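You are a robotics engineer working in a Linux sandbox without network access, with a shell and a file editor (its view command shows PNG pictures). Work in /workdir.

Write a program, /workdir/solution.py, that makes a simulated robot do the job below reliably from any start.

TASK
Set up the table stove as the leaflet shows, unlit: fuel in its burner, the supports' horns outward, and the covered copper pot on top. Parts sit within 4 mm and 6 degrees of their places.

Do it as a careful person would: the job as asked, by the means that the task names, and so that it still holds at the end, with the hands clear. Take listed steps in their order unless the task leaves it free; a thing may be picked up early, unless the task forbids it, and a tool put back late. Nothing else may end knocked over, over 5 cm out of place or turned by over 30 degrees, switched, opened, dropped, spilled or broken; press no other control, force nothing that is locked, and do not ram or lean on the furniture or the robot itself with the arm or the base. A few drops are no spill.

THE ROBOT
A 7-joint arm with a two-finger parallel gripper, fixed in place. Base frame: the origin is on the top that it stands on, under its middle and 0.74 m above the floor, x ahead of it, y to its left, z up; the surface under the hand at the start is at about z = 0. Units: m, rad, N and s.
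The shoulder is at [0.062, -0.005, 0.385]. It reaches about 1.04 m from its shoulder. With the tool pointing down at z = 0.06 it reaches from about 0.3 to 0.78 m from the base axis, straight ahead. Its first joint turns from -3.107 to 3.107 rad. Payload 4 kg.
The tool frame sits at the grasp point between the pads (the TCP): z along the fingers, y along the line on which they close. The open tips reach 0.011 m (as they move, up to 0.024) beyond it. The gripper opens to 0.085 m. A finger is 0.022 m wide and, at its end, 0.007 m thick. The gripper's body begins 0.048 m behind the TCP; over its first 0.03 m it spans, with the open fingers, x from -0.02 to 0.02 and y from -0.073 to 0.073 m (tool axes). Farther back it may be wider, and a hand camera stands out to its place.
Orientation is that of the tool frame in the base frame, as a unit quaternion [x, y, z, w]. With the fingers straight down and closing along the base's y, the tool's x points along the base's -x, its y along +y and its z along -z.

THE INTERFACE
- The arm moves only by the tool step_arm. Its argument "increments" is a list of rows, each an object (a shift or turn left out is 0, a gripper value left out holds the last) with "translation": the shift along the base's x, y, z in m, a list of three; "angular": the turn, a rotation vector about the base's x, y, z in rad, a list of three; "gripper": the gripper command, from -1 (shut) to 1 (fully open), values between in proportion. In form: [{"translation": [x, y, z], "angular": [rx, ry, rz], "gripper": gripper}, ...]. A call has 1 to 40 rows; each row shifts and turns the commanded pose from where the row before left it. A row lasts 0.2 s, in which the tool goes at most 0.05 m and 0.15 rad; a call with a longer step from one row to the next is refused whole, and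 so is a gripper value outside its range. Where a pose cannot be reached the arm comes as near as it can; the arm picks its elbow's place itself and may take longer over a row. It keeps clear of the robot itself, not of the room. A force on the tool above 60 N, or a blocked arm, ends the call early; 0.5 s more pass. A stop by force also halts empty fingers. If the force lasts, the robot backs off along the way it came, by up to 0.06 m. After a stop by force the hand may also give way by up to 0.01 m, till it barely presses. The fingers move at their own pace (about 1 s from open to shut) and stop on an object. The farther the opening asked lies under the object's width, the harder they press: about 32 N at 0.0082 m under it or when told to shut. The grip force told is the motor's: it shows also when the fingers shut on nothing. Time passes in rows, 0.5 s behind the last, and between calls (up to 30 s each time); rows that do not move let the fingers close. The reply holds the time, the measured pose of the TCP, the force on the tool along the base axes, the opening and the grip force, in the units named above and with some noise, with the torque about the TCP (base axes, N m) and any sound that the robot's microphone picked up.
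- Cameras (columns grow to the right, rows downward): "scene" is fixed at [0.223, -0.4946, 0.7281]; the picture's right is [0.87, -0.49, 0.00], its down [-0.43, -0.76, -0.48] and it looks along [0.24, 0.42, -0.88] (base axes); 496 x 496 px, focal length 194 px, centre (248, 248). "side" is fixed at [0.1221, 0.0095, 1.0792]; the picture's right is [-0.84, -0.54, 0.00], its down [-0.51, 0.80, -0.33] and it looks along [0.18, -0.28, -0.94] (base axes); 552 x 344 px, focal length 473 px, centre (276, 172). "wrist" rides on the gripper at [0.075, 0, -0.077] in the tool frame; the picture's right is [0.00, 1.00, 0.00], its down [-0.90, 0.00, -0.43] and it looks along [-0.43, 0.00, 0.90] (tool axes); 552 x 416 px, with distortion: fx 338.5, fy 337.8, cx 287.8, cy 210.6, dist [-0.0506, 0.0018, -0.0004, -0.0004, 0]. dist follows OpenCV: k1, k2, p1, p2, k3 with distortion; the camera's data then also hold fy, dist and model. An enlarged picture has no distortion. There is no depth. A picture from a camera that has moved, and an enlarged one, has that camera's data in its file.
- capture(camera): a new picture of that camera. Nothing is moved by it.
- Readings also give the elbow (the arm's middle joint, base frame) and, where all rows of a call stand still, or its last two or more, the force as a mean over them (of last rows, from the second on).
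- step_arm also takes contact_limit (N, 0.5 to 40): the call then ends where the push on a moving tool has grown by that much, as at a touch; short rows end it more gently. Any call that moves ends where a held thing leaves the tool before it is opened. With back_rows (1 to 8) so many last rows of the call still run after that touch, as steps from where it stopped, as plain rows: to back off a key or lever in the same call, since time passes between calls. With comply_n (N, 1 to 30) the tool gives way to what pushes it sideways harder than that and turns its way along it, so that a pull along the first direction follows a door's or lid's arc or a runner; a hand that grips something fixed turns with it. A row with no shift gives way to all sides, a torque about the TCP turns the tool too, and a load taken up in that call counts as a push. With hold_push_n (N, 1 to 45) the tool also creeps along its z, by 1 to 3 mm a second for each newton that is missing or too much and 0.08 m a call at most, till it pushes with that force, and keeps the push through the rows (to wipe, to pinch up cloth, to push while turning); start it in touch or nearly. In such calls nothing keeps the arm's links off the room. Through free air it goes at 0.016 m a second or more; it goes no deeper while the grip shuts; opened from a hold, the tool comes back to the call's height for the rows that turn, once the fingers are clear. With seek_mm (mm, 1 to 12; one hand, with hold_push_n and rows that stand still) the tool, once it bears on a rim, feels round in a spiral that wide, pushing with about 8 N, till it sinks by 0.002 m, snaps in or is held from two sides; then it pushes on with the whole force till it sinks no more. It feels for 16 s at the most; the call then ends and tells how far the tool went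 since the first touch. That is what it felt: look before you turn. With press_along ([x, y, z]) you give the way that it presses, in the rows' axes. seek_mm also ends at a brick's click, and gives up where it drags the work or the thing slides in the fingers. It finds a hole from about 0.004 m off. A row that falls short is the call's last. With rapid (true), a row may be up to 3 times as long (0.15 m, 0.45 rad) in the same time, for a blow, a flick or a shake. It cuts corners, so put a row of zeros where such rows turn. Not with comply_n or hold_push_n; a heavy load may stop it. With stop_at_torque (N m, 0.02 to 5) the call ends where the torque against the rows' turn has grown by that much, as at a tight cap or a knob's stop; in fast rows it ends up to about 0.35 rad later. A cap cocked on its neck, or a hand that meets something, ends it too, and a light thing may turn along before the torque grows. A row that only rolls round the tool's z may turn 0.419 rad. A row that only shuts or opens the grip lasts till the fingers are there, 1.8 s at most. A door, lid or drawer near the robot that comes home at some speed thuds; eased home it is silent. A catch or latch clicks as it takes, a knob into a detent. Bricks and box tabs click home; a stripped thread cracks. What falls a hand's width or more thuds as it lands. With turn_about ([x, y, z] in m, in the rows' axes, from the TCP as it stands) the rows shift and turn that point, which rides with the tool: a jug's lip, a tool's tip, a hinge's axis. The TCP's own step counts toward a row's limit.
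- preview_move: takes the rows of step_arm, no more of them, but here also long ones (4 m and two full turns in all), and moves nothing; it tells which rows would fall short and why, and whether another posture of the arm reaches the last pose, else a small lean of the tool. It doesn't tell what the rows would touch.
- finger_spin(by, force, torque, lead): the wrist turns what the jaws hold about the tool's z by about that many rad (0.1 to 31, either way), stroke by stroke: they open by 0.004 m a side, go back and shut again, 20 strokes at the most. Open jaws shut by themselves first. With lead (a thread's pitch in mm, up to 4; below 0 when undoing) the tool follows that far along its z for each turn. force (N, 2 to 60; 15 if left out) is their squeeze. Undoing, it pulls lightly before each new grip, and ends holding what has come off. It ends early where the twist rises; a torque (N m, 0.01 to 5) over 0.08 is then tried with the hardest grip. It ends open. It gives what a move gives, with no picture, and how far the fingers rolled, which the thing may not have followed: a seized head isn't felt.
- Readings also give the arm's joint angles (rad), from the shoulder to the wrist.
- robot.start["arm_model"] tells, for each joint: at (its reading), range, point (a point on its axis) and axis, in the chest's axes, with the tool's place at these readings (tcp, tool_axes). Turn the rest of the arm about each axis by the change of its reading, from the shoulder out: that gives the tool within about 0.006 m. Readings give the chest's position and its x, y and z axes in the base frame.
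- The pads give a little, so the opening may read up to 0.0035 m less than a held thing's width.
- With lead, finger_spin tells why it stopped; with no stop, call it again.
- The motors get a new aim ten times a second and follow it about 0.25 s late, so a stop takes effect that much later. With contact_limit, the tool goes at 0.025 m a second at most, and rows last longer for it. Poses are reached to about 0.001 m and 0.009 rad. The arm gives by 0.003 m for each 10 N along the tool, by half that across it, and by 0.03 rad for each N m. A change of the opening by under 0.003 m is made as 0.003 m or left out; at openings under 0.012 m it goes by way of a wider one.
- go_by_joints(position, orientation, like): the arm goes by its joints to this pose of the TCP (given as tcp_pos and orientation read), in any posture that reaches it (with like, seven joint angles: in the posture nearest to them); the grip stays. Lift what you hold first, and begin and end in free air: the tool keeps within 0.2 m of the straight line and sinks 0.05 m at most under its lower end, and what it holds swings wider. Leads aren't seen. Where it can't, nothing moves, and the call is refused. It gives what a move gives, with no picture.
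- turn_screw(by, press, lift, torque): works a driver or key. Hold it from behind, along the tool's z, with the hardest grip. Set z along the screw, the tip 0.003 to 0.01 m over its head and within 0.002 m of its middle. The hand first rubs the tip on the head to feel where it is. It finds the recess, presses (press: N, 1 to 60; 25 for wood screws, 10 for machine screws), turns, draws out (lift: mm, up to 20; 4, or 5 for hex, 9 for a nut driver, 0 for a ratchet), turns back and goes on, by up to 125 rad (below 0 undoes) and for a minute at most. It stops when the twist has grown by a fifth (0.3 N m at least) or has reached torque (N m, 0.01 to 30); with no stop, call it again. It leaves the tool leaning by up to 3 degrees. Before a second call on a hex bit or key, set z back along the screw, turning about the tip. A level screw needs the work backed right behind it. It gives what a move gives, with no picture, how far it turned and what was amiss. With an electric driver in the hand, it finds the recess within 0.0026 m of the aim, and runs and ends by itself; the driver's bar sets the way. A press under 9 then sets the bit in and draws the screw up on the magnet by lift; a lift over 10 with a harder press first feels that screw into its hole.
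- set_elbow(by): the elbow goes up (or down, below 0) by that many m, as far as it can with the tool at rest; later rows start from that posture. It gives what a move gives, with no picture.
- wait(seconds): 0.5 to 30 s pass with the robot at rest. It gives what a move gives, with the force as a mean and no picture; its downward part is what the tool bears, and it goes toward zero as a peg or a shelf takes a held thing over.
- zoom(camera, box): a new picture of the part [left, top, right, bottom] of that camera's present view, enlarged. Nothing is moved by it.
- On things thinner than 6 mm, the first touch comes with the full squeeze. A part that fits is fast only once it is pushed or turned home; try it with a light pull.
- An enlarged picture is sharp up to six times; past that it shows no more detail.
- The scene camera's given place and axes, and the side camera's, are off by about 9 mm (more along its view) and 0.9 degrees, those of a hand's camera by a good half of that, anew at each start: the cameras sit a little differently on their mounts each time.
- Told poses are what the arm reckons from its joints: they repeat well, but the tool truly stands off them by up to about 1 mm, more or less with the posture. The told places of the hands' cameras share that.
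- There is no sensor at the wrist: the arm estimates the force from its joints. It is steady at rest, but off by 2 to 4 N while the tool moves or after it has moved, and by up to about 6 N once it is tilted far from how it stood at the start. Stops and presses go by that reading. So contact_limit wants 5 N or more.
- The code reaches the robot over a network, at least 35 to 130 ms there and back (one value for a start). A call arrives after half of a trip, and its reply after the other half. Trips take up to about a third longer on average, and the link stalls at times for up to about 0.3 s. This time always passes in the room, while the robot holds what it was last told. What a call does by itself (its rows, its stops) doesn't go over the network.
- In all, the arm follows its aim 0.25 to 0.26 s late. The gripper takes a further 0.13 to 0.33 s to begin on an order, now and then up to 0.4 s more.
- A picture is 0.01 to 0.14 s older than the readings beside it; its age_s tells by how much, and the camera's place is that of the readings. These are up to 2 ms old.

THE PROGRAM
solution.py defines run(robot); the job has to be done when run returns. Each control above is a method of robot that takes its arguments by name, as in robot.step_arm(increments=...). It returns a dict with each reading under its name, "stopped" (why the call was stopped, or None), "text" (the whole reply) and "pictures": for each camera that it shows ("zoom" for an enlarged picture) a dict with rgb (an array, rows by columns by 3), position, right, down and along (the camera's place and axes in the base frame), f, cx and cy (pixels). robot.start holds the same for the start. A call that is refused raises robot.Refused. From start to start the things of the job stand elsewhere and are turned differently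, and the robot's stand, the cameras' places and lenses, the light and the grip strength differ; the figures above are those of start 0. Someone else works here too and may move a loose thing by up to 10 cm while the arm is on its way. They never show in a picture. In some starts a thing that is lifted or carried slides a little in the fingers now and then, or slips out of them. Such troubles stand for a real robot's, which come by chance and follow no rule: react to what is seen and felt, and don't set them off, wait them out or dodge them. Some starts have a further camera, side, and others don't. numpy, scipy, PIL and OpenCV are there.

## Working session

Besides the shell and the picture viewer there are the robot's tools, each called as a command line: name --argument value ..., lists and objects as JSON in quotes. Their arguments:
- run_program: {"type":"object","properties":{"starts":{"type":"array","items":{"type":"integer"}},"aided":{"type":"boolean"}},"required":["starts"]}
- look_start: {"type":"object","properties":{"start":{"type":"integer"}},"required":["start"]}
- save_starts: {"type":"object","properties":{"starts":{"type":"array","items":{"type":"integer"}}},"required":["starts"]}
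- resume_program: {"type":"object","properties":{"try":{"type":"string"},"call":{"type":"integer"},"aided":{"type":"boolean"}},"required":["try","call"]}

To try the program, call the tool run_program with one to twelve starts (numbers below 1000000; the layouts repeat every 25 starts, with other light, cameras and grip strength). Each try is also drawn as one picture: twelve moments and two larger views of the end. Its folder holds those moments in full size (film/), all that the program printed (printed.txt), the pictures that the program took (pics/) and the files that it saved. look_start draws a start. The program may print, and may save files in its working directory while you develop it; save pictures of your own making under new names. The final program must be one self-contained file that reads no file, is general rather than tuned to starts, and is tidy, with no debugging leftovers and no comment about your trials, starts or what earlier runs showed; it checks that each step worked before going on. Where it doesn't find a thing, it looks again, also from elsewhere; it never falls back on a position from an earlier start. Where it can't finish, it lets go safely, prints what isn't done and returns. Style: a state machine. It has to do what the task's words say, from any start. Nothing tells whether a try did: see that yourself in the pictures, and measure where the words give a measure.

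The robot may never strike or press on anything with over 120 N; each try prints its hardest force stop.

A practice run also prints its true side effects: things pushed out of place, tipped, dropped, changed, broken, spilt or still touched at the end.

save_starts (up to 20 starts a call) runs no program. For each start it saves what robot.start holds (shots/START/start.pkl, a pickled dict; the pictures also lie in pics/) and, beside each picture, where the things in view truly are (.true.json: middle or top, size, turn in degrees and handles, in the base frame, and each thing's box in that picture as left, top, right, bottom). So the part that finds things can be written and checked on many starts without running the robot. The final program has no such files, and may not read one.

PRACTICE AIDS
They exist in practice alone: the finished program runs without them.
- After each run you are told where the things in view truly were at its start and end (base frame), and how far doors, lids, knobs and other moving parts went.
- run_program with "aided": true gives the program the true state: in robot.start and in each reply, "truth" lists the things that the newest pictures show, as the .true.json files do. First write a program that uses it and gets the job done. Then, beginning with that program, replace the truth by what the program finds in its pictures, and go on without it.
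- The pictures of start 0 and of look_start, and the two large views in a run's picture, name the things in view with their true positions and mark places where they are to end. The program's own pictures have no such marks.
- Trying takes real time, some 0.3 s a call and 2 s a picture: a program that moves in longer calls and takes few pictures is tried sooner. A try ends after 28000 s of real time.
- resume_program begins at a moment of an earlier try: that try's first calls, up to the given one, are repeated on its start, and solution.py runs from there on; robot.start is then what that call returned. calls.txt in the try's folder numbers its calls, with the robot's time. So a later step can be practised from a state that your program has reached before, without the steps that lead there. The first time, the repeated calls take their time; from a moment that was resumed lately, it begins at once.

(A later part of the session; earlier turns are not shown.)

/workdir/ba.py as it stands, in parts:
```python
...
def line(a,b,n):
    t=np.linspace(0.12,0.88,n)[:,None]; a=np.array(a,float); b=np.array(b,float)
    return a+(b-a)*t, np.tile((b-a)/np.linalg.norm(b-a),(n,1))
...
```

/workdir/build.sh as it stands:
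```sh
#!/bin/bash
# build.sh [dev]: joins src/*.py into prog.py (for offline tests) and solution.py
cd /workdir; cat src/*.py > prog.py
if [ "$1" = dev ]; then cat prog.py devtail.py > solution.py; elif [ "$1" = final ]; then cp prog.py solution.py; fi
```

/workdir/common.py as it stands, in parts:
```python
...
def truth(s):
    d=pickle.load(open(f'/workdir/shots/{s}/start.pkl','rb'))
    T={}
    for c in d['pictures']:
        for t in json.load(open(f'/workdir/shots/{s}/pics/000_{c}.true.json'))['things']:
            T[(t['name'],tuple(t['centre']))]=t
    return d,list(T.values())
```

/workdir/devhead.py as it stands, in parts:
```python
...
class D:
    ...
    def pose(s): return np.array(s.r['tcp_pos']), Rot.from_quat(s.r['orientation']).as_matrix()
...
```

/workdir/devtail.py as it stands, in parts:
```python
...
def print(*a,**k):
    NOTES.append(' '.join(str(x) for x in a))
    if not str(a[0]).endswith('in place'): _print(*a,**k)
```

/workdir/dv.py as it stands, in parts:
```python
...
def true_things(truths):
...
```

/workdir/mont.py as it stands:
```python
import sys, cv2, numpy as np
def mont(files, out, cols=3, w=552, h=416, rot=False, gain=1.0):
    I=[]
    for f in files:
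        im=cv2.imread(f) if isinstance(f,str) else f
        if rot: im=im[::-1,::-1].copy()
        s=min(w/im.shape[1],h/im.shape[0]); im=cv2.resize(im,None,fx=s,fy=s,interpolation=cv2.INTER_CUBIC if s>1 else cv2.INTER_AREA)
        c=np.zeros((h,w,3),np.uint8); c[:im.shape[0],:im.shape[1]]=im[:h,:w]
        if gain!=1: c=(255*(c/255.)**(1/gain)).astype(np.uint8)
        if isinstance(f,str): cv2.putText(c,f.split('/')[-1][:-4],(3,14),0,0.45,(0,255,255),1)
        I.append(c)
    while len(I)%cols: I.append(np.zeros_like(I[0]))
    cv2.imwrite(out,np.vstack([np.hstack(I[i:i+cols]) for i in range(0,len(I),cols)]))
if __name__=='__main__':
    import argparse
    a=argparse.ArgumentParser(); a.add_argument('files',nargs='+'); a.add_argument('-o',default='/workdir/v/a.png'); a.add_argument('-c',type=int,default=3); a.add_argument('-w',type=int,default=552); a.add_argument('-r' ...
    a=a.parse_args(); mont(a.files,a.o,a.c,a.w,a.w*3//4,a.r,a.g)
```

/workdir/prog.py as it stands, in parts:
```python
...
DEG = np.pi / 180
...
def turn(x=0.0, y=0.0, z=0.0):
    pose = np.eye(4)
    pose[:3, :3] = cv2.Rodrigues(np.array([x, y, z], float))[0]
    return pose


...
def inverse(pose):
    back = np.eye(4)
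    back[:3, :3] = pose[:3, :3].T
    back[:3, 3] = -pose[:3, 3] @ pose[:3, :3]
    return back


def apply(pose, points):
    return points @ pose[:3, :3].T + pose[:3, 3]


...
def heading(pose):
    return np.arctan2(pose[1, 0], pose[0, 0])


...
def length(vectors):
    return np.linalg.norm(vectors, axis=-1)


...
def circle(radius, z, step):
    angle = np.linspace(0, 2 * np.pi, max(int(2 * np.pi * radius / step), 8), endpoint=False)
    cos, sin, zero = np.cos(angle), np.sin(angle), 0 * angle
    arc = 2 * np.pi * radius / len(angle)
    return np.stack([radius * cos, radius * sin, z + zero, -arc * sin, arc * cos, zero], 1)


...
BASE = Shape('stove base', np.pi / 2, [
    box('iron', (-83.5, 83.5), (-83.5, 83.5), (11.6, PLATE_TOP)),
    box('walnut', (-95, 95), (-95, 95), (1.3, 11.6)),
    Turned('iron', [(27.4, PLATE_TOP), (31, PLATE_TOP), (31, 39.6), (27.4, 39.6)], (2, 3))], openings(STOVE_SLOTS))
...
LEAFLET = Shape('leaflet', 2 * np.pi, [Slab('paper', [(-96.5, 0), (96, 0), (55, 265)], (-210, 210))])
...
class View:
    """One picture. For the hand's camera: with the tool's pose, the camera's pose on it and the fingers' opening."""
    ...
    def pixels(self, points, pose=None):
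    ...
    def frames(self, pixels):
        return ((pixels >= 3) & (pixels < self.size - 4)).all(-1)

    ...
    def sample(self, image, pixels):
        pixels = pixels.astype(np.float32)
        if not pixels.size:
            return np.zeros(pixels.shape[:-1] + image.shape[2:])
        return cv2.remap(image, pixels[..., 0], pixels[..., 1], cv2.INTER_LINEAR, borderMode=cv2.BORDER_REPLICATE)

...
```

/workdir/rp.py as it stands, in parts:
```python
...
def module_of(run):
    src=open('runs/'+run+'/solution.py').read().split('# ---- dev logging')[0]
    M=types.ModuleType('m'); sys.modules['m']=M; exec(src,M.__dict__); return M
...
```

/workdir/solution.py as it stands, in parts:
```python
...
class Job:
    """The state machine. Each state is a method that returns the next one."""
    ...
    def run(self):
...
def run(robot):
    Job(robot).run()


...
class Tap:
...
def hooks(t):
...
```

```bash
cd /workdir && cat dv.py snap.py t_find.py t_plan.py pics.py; ps aux | grep python | head
```

```text
import pickle, time, sys
from prog import *
from mont import mont
np.set_printoptions(precision=2,suppress=True,linewidth=200)
FULL=rack_with(RACK_SLOTS)
SH={s.name:s for s in (BASE,CUP,BLOCK,SPREADER,SUPPORT,RING,POT,LID,RACK,LEAFLET)}
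def tool_of(r):
    T=at(*np.multiply(r['tcp_pos'],1000)); T[:3,:3]=Rotation.from_quat(r['orientation']).as_matrix(); return T
def view_of(e,table=TABLE_GREEN,mount=np.eye(4)): return View(e['pic'],table,mount,tool_of(e['r']),1000*e['r']['width'])
def true_things(truths):
    out={}
    for tr in truths:
        for t in tr or []:
            if t['name'] in SH:
                c=np.multiply(t['centre'],1000); s=SH[t['name']]
                z=t['foot_top_z'][0]*1000
                if s is SUPPORT and abs(z-6.5)<1: z=6.5
                out[(t['name'],round(c[0]/8),round(c[1]/8))]=Thing(s,at(c[0],c[1],z)@turn(z=t['yaw']*DEG+(np.pi/2 if s in (LEAFLET,RACK) else 0)))
    return list(out.values())
def draw(view,things,others=(),k=2,crop=None,gamma=1.5,match=True):
    im=(255*(np.clip(view.rgb[...,::-1],0,255)/255)**(1/gamma)).astype(np.uint8)
    im=cv2.resize(im,None,fx=k,fy=k,interpolation=cv2.INTER_CUBIC)
    E=[view.edge_points(t,[o for o in list(things)+list(others) if o is not t]) for t in things]; P=np.vstack([e[0] for e in E]); N=np.vstack([e[1] for e in E]); a,c=view.match(P,N,2.5); c=c*4; U=view.pixels(P)
    for u,n,a_,c_ in zip(U,N,a,c):
        col=(0,255,0) if c_>2 and abs(a_)<1 else (0,255,255) if c_>2 else (0,0,255)
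        cv2.circle(im,tuple(np.round(((u+0.5)*k-0.5)*16).astype(int)),12,col,-1,cv2.LINE_AA,4)
    if crop is not None and len(U):
        m=((U.min(0)+U.max(0))/2*k).astype(int); h=int(max((U.max(0)-U.min(0)).max()/2*k+crop,20))
        im=im[max(m[1]-h,0):m[1]+h,max(m[0]-h,0):m[0]+h]
    return im
def dataset():
    "start -> (views, true things), with calibrated mounts"
    cal=pickle.load(open('cal.pkl','rb')); D={}
    for s in cal:
        f=f'runs/010_start{s}/log.pkl' if s>2 else 'runs/008_start2/log.pkl'
        L=pickle.load(open(f,'rb')); L=[e for e in L if e['tag'] in('base','survey','cup','block','spreader','ring','lid','pot')]
        V=[]; table=view_of(L[0]).table
        for e in L:
            v=view_of(e,table); v.pose=v.told@cal[s][0]; v.tag=e['tag']; v.mount=cal[s][0]; v.truth=true_things([e['truth']]); V.append(v)
        T=true_things([e['truth'] for e in L])
        for t in T:
            if t.shape is BASE: t.pose=cal[s][1]
        D[s]=V,T
    return D
SH.update({s.name:s for s in (STAND,POST,WALL)})
def thing_of(t):
    s=SH[t[0]]
    for n,p in t[2]: s=s.plus(SH[n],p)
    return Thing(s,t[1])
def snap_view(e): return View(e['pic'],e['table'],e['tool'],e['camera'],e['width'])
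def snaps(run): return pickle.load(open(f'snaps/{run}.pkl','rb'))
def six(T): return np.r_[T[:3,3],rotation_of(T)/DEG].round(1)

class FakeArm: pass
def job_of(e):
    j=Job.__new__(Job); T=[thing_of(t) for t in e['things']]
    j.fixtures=[t for t in T if t.shape.name in('robot stand','post','wall','leaflet')]
    j.stove=next(t for t in T if t.shape.name=='stove base'); j.rack=next((t for t in T if t.shape.name=='support holder'),None)
    j.loose={t.shape:t for t in T if t not in j.fixtures+[j.stove,j.rack]}
    placed=next(t for t in e['things'] if t[0]=='stove base')[2]
    j.steps=list(STEPS[len(placed):]); j.full_slots=[s for s in RACK_SLOTS if any(np.allclose(s,f) for f in e['full'])]
    j.taken_seats=[s for s in STOVE_SLOTS if any(n=='pot support' and length((p-s)[:3,3])<10 for n,p in placed)]
    j.hold=e['hold']; j.part=None if j.hold is None else Thing(j.step.shape,e['tool']@j.hold)
    j.arm=FakeArm(); j.arm.pose,j.arm.joints,j.arm.width=e['tool'],e['joints'],e['width']
    j.camera,j.table,j.last_seen,j.setbacks,j.misses,j.centre=e['camera'],e['table'],e['last'],0,0,np.eye(4)
    j.bare_spots=[]
    return j
"snap.py RUN..: replays the runs and pickles the job's state at each capture -> snaps/RUN.pkl"
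from rp import *
import os,copy
os.makedirs('snaps',exist_ok=True)
for run in sys.argv[1:]:
    M=module_of(run); log=pickle.load(open('runs/'+run+'/log.pkl','rb')); F=replay.Fake(log,False); out=[]
    look=M.Job.look
    def parts(t):
        ex=[]; sh=t.shape
        for s in sh.solids:
            if isinstance(s,M.Moved):
                for S in (M.CUP,M.BLOCK,M.SPREADER,M.SUPPORT,M.RING,M.POT,M.LID):
                    if s.solid is S.solids[0]: ex.append((S.name,s.pose))
        return sh.name,t.pose.copy(),ex
    def g(s):
        v=look(s); fr=sys._getframe(1); caller=fr.f_code.co_name
        if caller=='look_at': caller=fr.f_back.f_code.co_name
        out.append(dict(i=F.i,state=caller,pic=log[F.i][2]['pictures']['wrist'],tool=s.arm.pose,width=s.arm.width,camera=s.camera,table=s.table,step=s.step.shape.name if s.steps else None,nfull=len(s.full_slots),full=list(s.full_slots),last=s.last_seen,
            things=[parts(t) for t in s.things()],hold=s.hold,part=None if s.part is None else s.part.pose.copy(),truth=log[F.i][2].get('truth'),joints=s.arm.joints))
        return v
    M.Job.look=g
    try:
        with contextlib.redirect_stdout(io.StringIO()): M.Job(F).run()
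    except replay.Diverged as e: print(run,'ends',e)
    M.Job.look=look; pickle.dump(out,open(f'snaps/{run}.pkl','wb'))
from dv import *
I=[]
for a in sys.argv[1:]:
    run,ii=a.split(':'); S={e['i']:e for e in snaps(run)}; F=[i for i in S if S[i]['state']=='find']; 
    if not ii: print(F); continue
    for i in eval('np.r_['+ii+']'):
        e=S[i]; j=job_of(e); v=snap_view(e); k=F[F.index(i)+1]; v2=snap_view(S[k])
        V=[x.muting([j.stove,*j.movables()]) for x in (v,v2)]; t0=time.time()
        seen=j.sightings(V[0],j.last_seen*[1,1,0],380)
        print(run,i,k,[(round(float(agreement(V[0],t,j.things())),2),t.middle.round().tolist()) for t in seen],'%.1fs'%(time.time()-t0))
        R=sorted([locate(V,t,j.things()) for t in seen],key=first)[::-1]
        for q,t in R: print('   ',round(q,2),t.middle.round(),round(t.pose[2,2],2),[(round(float(x.edge_match(t,j.things())),2),round(float(x.colour_match(t,j.things())[0][0]),2)) for x in V])
        if R: I+=[draw(x,[R[0][1]],j.things(),k=2,crop=90) for x in V]
if I: mont(I,'v/a.png',4,400,400)
from dv import *
import collections
def why(j,part):
    step=j.step; C=collections.Counter(); things=j.things(); best=-99
    for g in (grasps(step,step.tilts,step.pinch) if part.pose[2,2]>.85 else fallen_grasps(step,part)):
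        p=part.pose@g; J=posture(p); tl=int(round(np.arccos(-p[2,2])/DEG/15)*15)
        if J is None: C[tl,'ik']+=1; continue
        way=along_way(hand_points(round(step.opening)),p@at(z=-APPROACH),p)
        if posture(p@at(z=-APPROACH)) is None or posture(at(z=60)@p) is None: C[tl,'ik2']+=1; continue
        c=clearance(way,things).min()
        if c<1.5: C[tl,'hit '+min(things,key=lambda t:t.distance(way.reshape(-1,3)).min()).shape.name+' %.1f'%c]+=1; continue
        C[tl,'place' if j.plan_place(inverse(g),J,j.things(part),1)[0] is not None else 'rest' if j.plan_rest(inverse(g),J,j.things(part),1)[0] is not None else 'nowhere']+=1
    print('   ',sorted(C.items()))
if __name__=='__main__':
  for a in sys.argv[1:]:
    run,ii=a.split(':'); S={e['i']:e for e in snaps(run)}; F=[i for i in S if S[i]['state']=='find']
    for i in eval('np.r_['+ii+']'):
        e=S[F[F.index(i)-1]]; j=job_of(e); V=[snap_view(x).muting([j.stove,*j.movables()]) for x in (e,S[i])]
        q,t=max([locate(V,t,j.things()) for t in j.sightings(V[0],j.last_seen*[1,1,0],380)],key=first)
        j.bare_spots=[t.middle*[1,1,0]]; j.source=t; print(run,i,round(q,2),t.middle.round(),t.pose[:3,2]); why(j,t)
"pics.py RUN:i,j RUN:k : montage of logged captures"
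import pickle,cv2,sys,numpy as np
from mont import mont
I=[]
for a in sys.argv[1:]:
    r,ii=a.split(':',1); L=pickle.load(open('runs/'+r+'/log.pkl','rb'))
    for i in eval('np.r_['+ii+']'):
        if L[i][0] in('capture','zoom'):
            im=np.ascontiguousarray(list(L[i][2]['pictures'].values())[0]['rgb'][...,::-1]); cv2.putText(im,r[4:]+' #%d'%i,(3,14),0,.5,(0,255,255)); I.append(im)
mont(I,'/workdir/v/a.png',4 if len(I)>9 else 3,460 if len(I)>9 else 552,347 if len(I)>9 else 416,gain=1.4)
agent     5788  0.0  0.0   7696  3228 ?        S    06:14   0:00 timeout 560 python snap.py 016_start201 016_start204 016_start205 016_start210 016_start206
agent     6019  0.0  0.0   4320  2676 ?        S    06:16   0:00 grep python
```

```bash
cd /workdir && cat mont.py; ls shots/1 shots/1/pics; ls runs/016_start201 runs/016_start201/film | head -40; python - <<'E'
import cv2,glob
from mont import mont
I=[]
for s in (1,0,15,11,9,4):
    im=cv2.imread(glob.glob(f'shots/{s}/pics/*scene.png')[0]); cv2.putText(im,str(s),(5,20),0,.7,(0,255,255),2); I.append(im)
mont(I,'v/a.png',3,496,496,gain=1.2)
E
```

```text
import sys, cv2, numpy as np
def mont(files, out, cols=3, w=552, h=416, rot=False, gain=1.0):
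    I=[]
    for f in files:
        im=cv2.imread(f) if isinstance(f,str) else f
        if rot: im=im[::-1,::-1].copy()
        s=min(w/im.shape[1],h/im.shape[0]); im=cv2.resize(im,None,fx=s,fy=s,interpolation=cv2.INTER_CUBIC if s>1 else cv2.INTER_AREA)
        c=np.zeros((h,w,3),np.uint8); c[:im.shape[0],:im.shape[1]]=im[:h,:w]
        if gain!=1: c=(255*(c/255.)**(1/gain)).astype(np.uint8)
        if isinstance(f,str): cv2.putText(c,f.split('/')[-1][:-4],(3,14),0,0.45,(0,255,255),1)
        I.append(c)
    while len(I)%cols: I.append(np.zeros_like(I[0]))
    cv2.imwrite(out,np.vstack([np.hstack(I[i:i+cols]) for i in range(0,len(I),cols)]))
if __name__=='__main__':
    import argparse
    a=argparse.ArgumentParser(); a.add_argument('files',nargs='+'); a.add_argument('-o',default='/workdir/v/a.png'); a.add_argument('-c',type=int,default=3); a.add_argument('-w',type=int,default=552); a.add_argument('-r',action='store_true'); a.add_argument('-g',type=float,default=1)
    a=a.parse_args(); mont(a.files,a.o,a.c,a.w,a.w*3//4,a.r,a.g)
shots/1:
pics
start.pkl

shots/1/pics:
000_scene.json
000_scene.png
000_scene.true.json
000_side.json
000_side.png
000_side.true.json
000_wrist.json
000_wrist.png
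000_wrist.true.json
runs/016_start201:
calls.txt
film
film.png
log.pkl
notes.txt
pics
printed.txt
solution.py

runs/016_start201/film:
00_0s.png
01_21s.png
02_47s.png
03_64s.png
04_83s.png
05_105s.png
06_128s.png
07_155s.png
08_184s.png
09_216s.png
10_256s.png
11_298s.png
```

View /workdir/v/a.png

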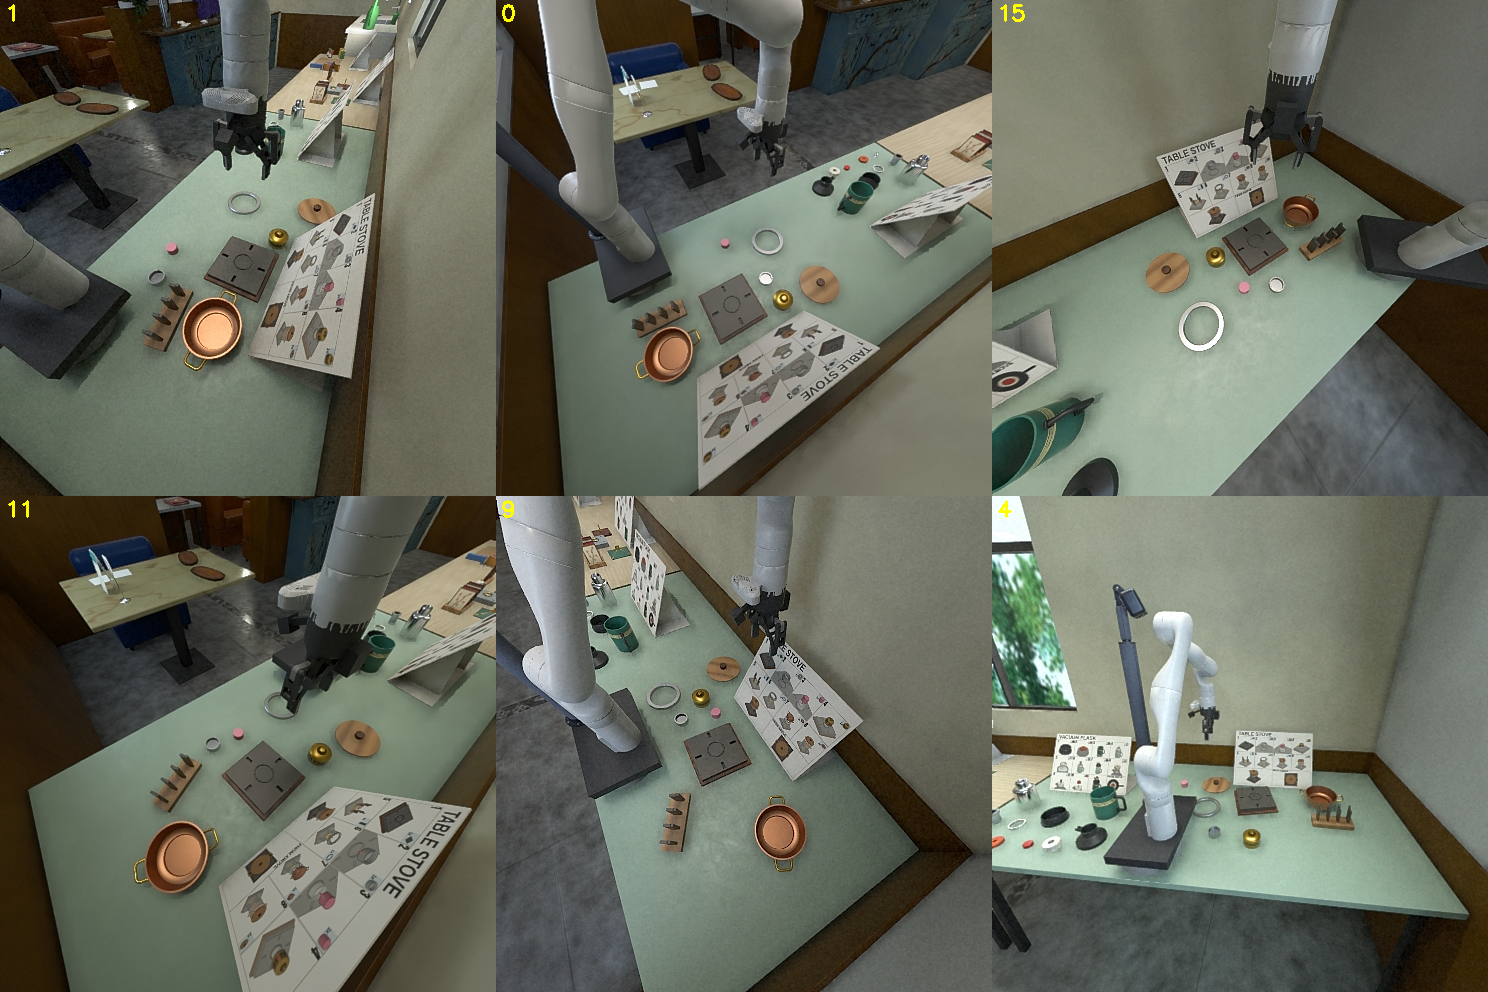

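```bash
cd /workdir && ./build.sh && cat > t_room.py <<'E'
from dv import *
import json,glob
I=[]
for s in range(25):
    st=pickle.load(open(f'shots/{s}/start.pkl','rb'))
    T=true_things([json.load(open(f)) if isinstance(json.load(open(f)),list) else json.load(open(f)).get('things') for f in glob.glob(f'shots/{s}/pics/*.true.json')])
    L=[t for t in T if t.shape is LEAFLET]; B=[t for t in T if t.shape is BASE]
    if not L or not B: print(s,'none'); continue
    L=min(L,key=lambda t:length(t.middle-B[0].middle)); P=L.pose.copy(); P[2,3]=0
    if (P[:3,3]@P[:3,0])<0: P=P@turn(z=np.pi)
    g=np.stack(np.broadcast_arrays(np.arange(300,-1000,-5.)[:,None],np.arange(900,-900,-5.),0.),-1)
    W=apply(P,g); im=np.zeros(g.shape,np.float32)
    for c in ('side','scene'):
        if c in st['pictures']:
            v=View(st['pictures'][c]); u=v.pixels(W); ok=v.frames(u)&(apply(inverse(v.pose),W)[...,2]>100); im[ok]=v.sample(v.rgb,u)[ok]
    im=np.ascontiguousarray(im[...,::-1].clip(0,255).astype(np.uint8)); o=inverse(P)[:3,3]
    cv2.circle(im,(int((900-o[1])/5),int((300-o[0])/5)),4,(0,0,255),-1)
    for y in (-400,-500,-600,-700): cv2.line(im,(int((900-y)/5),0),(int((900-y)/5),260),(255,255,0),1)
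    cv2.line(im,(0,60),(360,60),(0,255,255),1)
    cv2.putText(im,str(s),(3,16),0,.6,(0,255,255),2); I.append(im); print(s,o.round(),round(heading(P)/DEG),end=' | ')
mont(I,'v/a.png',5,360,260,gain=1.4)
E
python t_room.py
```

```text
0 none
1 [-567. -337.    0.] -90 | 2 none
3 none
4 [-574.  460.    0.] 90 | 5 [-574.  160.    0.] 0 | 6 [-562.  298.    0.] 45 | 7 none
8 [-567.  500.    0.] 90 | 9 [-574.  160.    0.] 0 | 10 [-574.  460.    0.] 0 | 11 [-537.  516.    0.] -3 | 12 none
13 none
14 none
15 [-552. -372.    0.] -137 | 16 [-534.  515.    0.] 88 | 17 [-557.  485.    0.] 0 | 18 none
19 [-575.  432.    0.] -1 | 20 none
21 [-569.  473.    0.] 0 | 22 none
23 [-523.  510.    0.] 90 | 24 [-523.  510.    0.] 90 | 
```

View /workdir/v/a.png

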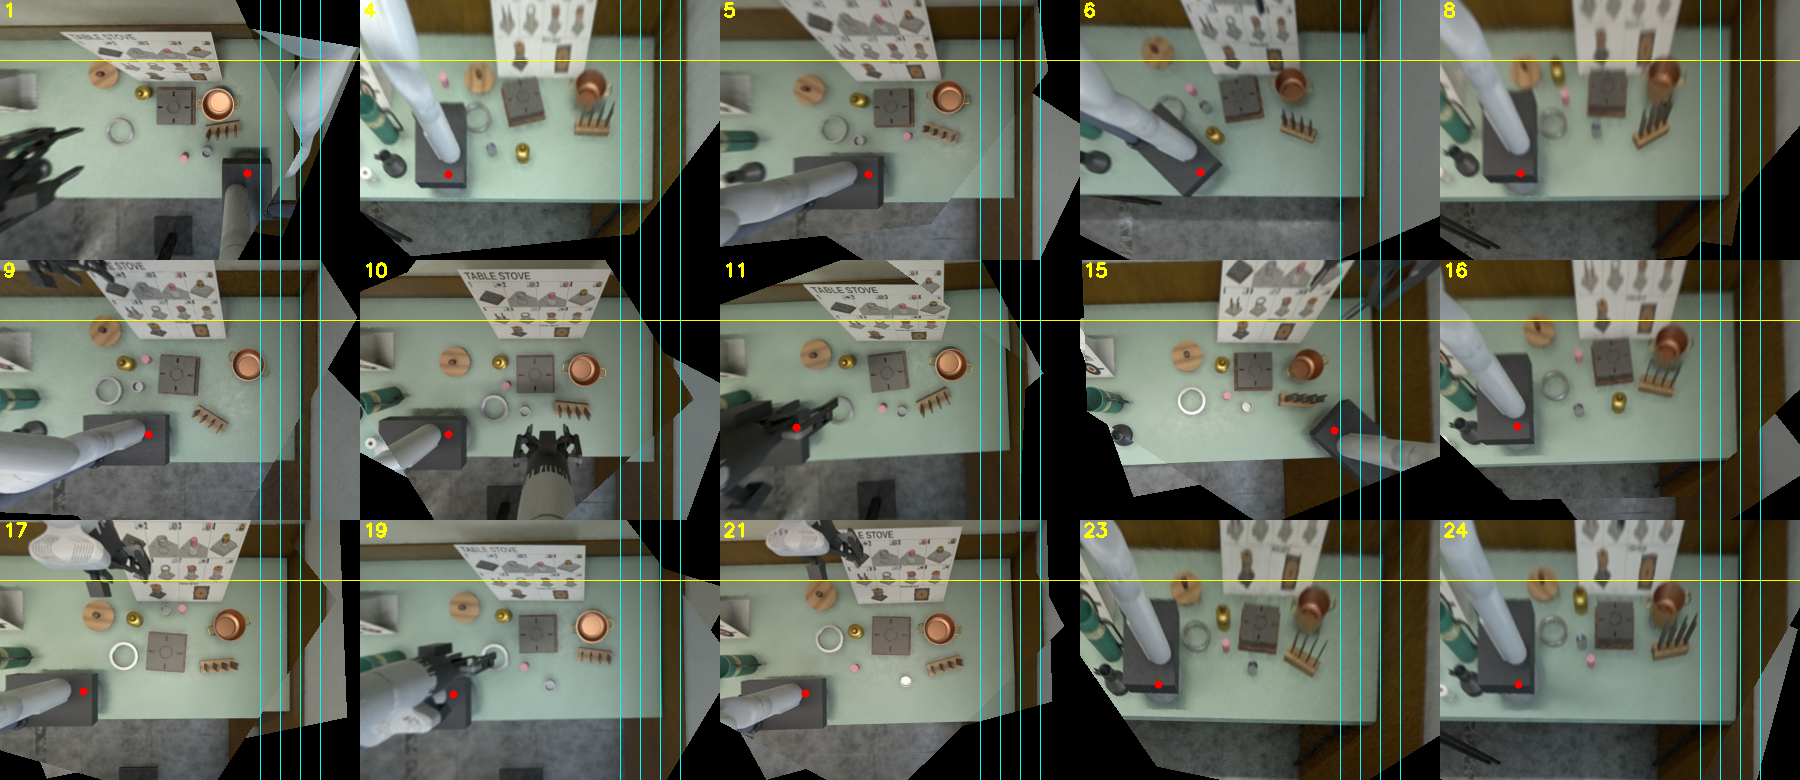

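```bash
cd /workdir && cat rp.py replay.py | head -70; cat s1.log; ls snaps | grep 016; ps aux | grep snap.py | head -3; grep -h "PRACTICE\|found\|slipped" runs/016_start2*/notes.txt | head -70
```

```text
"rp.py RUN:i,j ... : replays runs with their own solution.py and draws the known things on these captures"
from dv import *
import prog, replay, types, io, contextlib
def module_of(run):
    src=open('runs/'+run+'/solution.py').read().split('# ---- dev logging')[0]
    M=types.ModuleType('m'); sys.modules['m']=M; exec(src,M.__dict__); return M
def replay_run(run,wanted=(),M=None,stop=True,k=1,gamma=1.7,verbose=False):
    M=M or module_of(run)
    log=pickle.load(open('runs/'+run+'/log.pkl','rb')); F=replay.Fake(log,False); ims={}
    class Spy:
        start=F.start; Refused=F.Refused
        def __getattr__(s,name):
            f=getattr(F,name)
            def call(**kw):
                if F.i in wanted:
                    T=[t for t in job.things()+[job.part if job.hold is not None else None] if t is not None and t.shape.name not in ('wall','robot stand','post','leaflet')]
                    ims[F.i]=draw(job.views[-1],T,k=k,gamma=gamma); cv2.putText(ims[F.i],run[4:]+' #'+str(F.i),(3,14),0,.5,(0,255,255))
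                    if verbose: print(F.i,[(t.shape.name,t.pose[:3,3].round().tolist(),round(t.pose[2,2],1)) for t in T],file=sys.stderr)
                if wanted and stop and F.i>=max(wanted): raise replay.Diverged('done')
                return f(**kw)
            return call
    job=M.Job(Spy()); job.F=F
    try:
        with contextlib.redirect_stdout(io.StringIO()): job.run()
    except replay.Diverged as e: print('replay ends:',e)
    return job,ims,log
if __name__=='__main__':
    I=[]
    for a in sys.argv[1:]:
        r,ii=a.split(':',1); I+=list(replay_run(r,[int(i) for i in eval('np.r_['+ii+']')],verbose=True)[1].values())
    mont(I,'v/a.png',3,552,416)
"replay.py RUN_DIR: runs prog.py on the logged replies until the calls differ"
import pickle,sys,numpy as np
class Diverged(BaseException): pass
class Fake:
    class Refused(Exception): pass
    def __init__(s,log,strict=True): s.log=log; s.start=log[0][2]; s.i=0; s.strict=strict
    def __getattr__(s,name):
        def call(**kw):
            s.i+=1
            if s.i>=len(s.log): raise Diverged('end')
            n,k,r=s.log[s.i]
            if n!=name: raise Diverged(f'{s.i} {n} {name}')
            if s.strict and name=='go_by_joints' and np.abs(np.subtract(k['position'],kw['position'])).max()>0.01: raise Diverged(f'{s.i} pos')
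            if isinstance(r,str): raise s.Refused(r)
            return r
        return call
016_start201 ends 67 step_arm capture
016_start204 ends 124 step_arm go_by_joints
016_start205 ends 55 step_arm capture
016_start210 ends 52 step_arm go_by_joints
016_start206 ends 78 step_arm go_by_joints
016_start201.pkl
016_start204.pkl
016_start205.pkl
016_start206.pkl
016_start210.pkl
agent     6087  0.0  0.0   4320  2668 ?        S    06:18   0:00 grep snap.py
camera [-0.2, 4.1, 11.0, 0.1, -0.2, 0.5] found 7
#66 PRACTICE DROP fuel block [-169.2, -17.0, 70.9]
place: the fuel block has slipped
#73 found ['0.68 339 -182 13 up 1.00', '0.49 340 -183 47 up 1.00'] pick
#105 PRACTICE DROP flame spreader [67.1, 152.5, 91.5]
place: the flame spreader has slipped
#114 found ['0.93 519 -409 26 up 1.00', '0.51 514 -409 49 up 0.99'] pick
#148 PRACTICE DROP pot support [-95.7, -294.5, 103.6]
place: the pot support has slipped
#157 found ['0.65 20 -249 24 up -0.20', '0.63 20 -248 10 up 0.05'] pick
camera [-1.7, 2.6, -9.1, -0.3, 0.1, -0.1] found 7
#75 PRACTICE DROP flame spreader [142.1, 115.5, 96.7]
place: the flame spreader has slipped
#82 found ['0.94 443 119 26 up 1.00', '0.41 446 121 50 up 0.99'] pick
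#115 PRACTICE DROP pot support [-149.3, -160.7, 97.5]
place: the pot support has slipped
camera [2.3, -1.2, -0.3, -0.6, 0.2, 0.0] found 7
#123 PRACTICE DROP pot support [-72.8, -196.7, 71.8]
place: the pot support has slipped
#131 found ['0.74 546 236 3 up 0.00', '0.71 546 236 3 up 0.00'] pick
#212 PRACTICE DROP pot support [-145.3, -266.9, 70.3]
place: the pot support has slipped
#221 found ['0.91 607 263 3 up 0.00', '0.71 607 263 3 up 0.00'] pick
camera [3.3, 2.3, -5.0, 0.1, -0.1, 0.2] found 7
#54 PRACTICE DROP fuel block [-134.6, -66.0, 72.2]
place: the fuel block has slipped
#63 found ['0.70 209 -203 6 up 1.00', '0.37 204 -203 18 up 0.00'] pick
#272 PRACTICE DROP wooden pot lid [103.4, 416.7, 113.2]
place: the wooden pot lid has slipped
#280 found ['0.88 434 280 17 up 1.00', '0.45 431 277 42 up 0.99'] pick
camera [-3.9, -0.4, 1.2, 0.4, -1.0, -0.0] found 7
#77 PRACTICE DROP flame spreader [-28.8, 35.3, 93.4]
place: the flame spreader has slipped
#95 found ['0.51 206 69 35 up 0.00', '0.39 194 73 26 up 1.00'] pick
#113 found ['0.45 195 72 26 up 1.00', '0.42 207 72 35 up 0.00'] pick
#123 found ['0.45 210 68 35 up 0.00', '0.31 214 68 26 up 1.00'] pick
#139 found ['0.49 211 75 35 up 0.00', '0.44 195 72 26 up 1.00'] pick
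#151 found ['0.48 211 71 35 up 0.00', '0.33 200 69 59 up 1.00'] pick
#165 found ['0.48 209 80 35 up 0.00', '0.43 195 73 26 up 1.00'] pick
#176 found ['0.54 204 69 35 up 0.00', '0.47 201 81 68 up 0.00'] pick
#189 found ['0.50 211 71 35 up 0.00', '0.40 194 72 26 up 1.00'] pick
#202 found ['0.42 216 69 35 up 0.00', '0.32 213 67 26 up 1.00'] pick
camera [-2.1, -2.2, -7.9, 0.0, 0.2, 0.1] found 7
#31 PRACTICE DROP fuel cup [-65.6, 7.7, 67.9]
place: the fuel cup has slipped
#40 found ['0.88 417 281 45 up 1.00', '0.85 417 281 45 up -1.00'] pick
#71 PRACTICE DROP fuel block [-0.1, 119.9, 76.0]
place: the fuel block has slipped
#79 found ['0.67 305 354 13 up 1.00', '0.52 301 354 47 up 1.00'] pick
#111 PRACTICE DROP flame spreader [83.8, 241.8, 65.0]
place: the flame spreader has slipped
#120 found ['0.95 195 447 26 up 1.00', '0.45 193 445 40 up 0.99'] pick
#180 PRACTICE DROP pot support [1.7, -77.7, 97.0]
place: the pot support has slipped
#224 REFUSED go_by_joints it found no way there; nothing moved [ 1.49  0.42 -0.42  1.45  0.53  1.57 -2.23]
#229 REFUSED go_by_joints it found no way there; nothing moved [ 1.51  0.3  -0.    1.51  0.    1.33 -1.33]
#304 REFUSED go_by_joints it found no way there; nothing moved [ 1.49  0.42 -0.42  1.45  0.53  1.57 -2.23]
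#309 REFUSED go_by_joints it found no way there; nothing moved [ 1.51  0.3  -0.    1.51  0.    1.33 -1.33]
#336 found ['0.50 -302 367 1 up -0.03', '0.37 -288 356 37 up 0.00'] pick
#356 REFUSED go_by_joints it found no way there; nothing moved [ 1.49  0.42 -0.42  1.45  0.53  1.57 -2.23]
#361 REFUSED go_by_joints it found no way there; nothing moved [ 1.51  0.3  -0.    1.51  0.    1.33 -1.33]
#399 REFUSED go_by_joints it found no way there; nothing moved [ 1.56  0.42  0.    1.34  0.    1.38 -0.86]
#432 found ['0.44 521 284 3 up 0.00', '0.36 521 281 3 up 0.00'] pick
camera [-1.3, 2.4, -5.0, -1.1, 0.2, 0.3] found 7
#51 PRACTICE DROP fuel block [-53.6, 142.1, 68.3]
place: the fuel block has slipped
#59 found ['0.67 246 -291 13 up 1.00', '0.46 246 -293 47 up 1.00'] pick
#164 PRACTICE DROP pot support [-17.3, -87.6, 72.2]
place: the pot support has slipped
#172 found ['0.85 241 -607 3 up 0.00', '0.74 242 -607 3 up 0.00'] pick
```

```bash
cd /workdir && python - <<'E'
s=open('snap.py').read()
s=s.replace("M=module_of(run);","M=types.ModuleType('m'); sys.modules['m']=M; exec(open('runs/'+run+'/solution.py').read(),M.__dict__);")
s=s.replace("M.Job(F).run()","t=M.Tap(F); M.hooks(t); M.Job(t).run()")
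s=s.replace("fr=sys._getframe(1); caller","fr=sys._getframe(1); caller")
open('snap.py','w').write(s)
E
(timeout 3000 python snap.py 016_start201 016_start202 016_start206 016_start204 > s1.log 2>&1 &) ; (timeout 3000 python snap.py 016_start212 016_start210 016_start208 016_start205 > s2.log 2>&1 &) ; cp -r src src_016; cat notes.py; cat runs/016_start204/printed.txt | cut -c1-150 | head -50
```

```text
"nt.py RUN..: the notable lines of the notes"
import sys,re,ast
for r in sys.argv[1:]:
    print('==',r); P=[];C=[];H=[];S=[]
    for l in open(r+'/notes.txt').read().split('\n'):
        m=re.search(r'\[[^\]]*\]',l)
        v=ast.literal_eval(m.group(0)) if m and ',' in m.group(0) and 'found' not in l else None
        if ' hold ' in l:
            q=float(l.split("q ")[1].split()[0]); H.append(q)
            if max(map(abs,v))>1.5 or q<.45: print(l)
        elif l.startswith('   stove'):
            q=float(l.split('q ')[1]); S.append(q)
            if max(map(abs,v))>1.3 or q<.5: print(l)
        elif ' at [' in l:
            if max(abs(v[0]),abs(v[1]))>1.5 or v[2]<-2.5: print(l)
        elif ' check ' in l:
            C.append(l.split('] [')[1][:-1].split()[0])
            if max(map(abs,v))>1.6: print(l)
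        elif ' picked ' in l:
            P.append(l.split(' [')[0].split()[-1])
            if max(map(abs,v))>1.6: print(l)
        elif 'touch' in l or l.endswith('in place'): pass
        else: print(l[:170])
    print(' pick',' '.join(P),'\n check',' '.join(C),'\n hold min',min(H or [0]),'stove min',min(S or [0]))
camera [2.3, -1.2, -0.3, -0.6, 0.2, 0.0] found 7
#123 PRACTICE DROP pot support [-72.8, -196.7, 71.8]
place: the pot support has slipped
#131 found ['0.74 546 236 3 up 0.00', '0.71 546 236 3 up 0.00'] pick
regrasp: the pot support has to be taken anew
#212 PRACTICE DROP pot support [-145.3, -266.9, 70.3]
place: the pot support has slipped
#221 found ['0.91 607 263 3 up 0.00', '0.71 607 263 3 up 0.00'] pick
regrasp: the pot support has to be taken anew
regrasp: the pot support has to be taken anew
regrasp: the pot support has to be taken anew
regrasp: the pot support has to be taken anew
regrasp: the pot support has to be taken anew
regrasp: the pot support has to be taken anew
regrasp: the pot support has to be taken anew
regrasp: the pot support has to be taken anew
#344 step_arm stopped: stopped in row 4: the held thing left the tool; the commanded pose is now the measured one 0.0
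pick: stopped in row 4: the held thing left the tool; the commanded pose is now the measured one
Not done: pot support, trivet ring, copper pot, wooden pot lid
calls 346 t 520.6 wall 627
```

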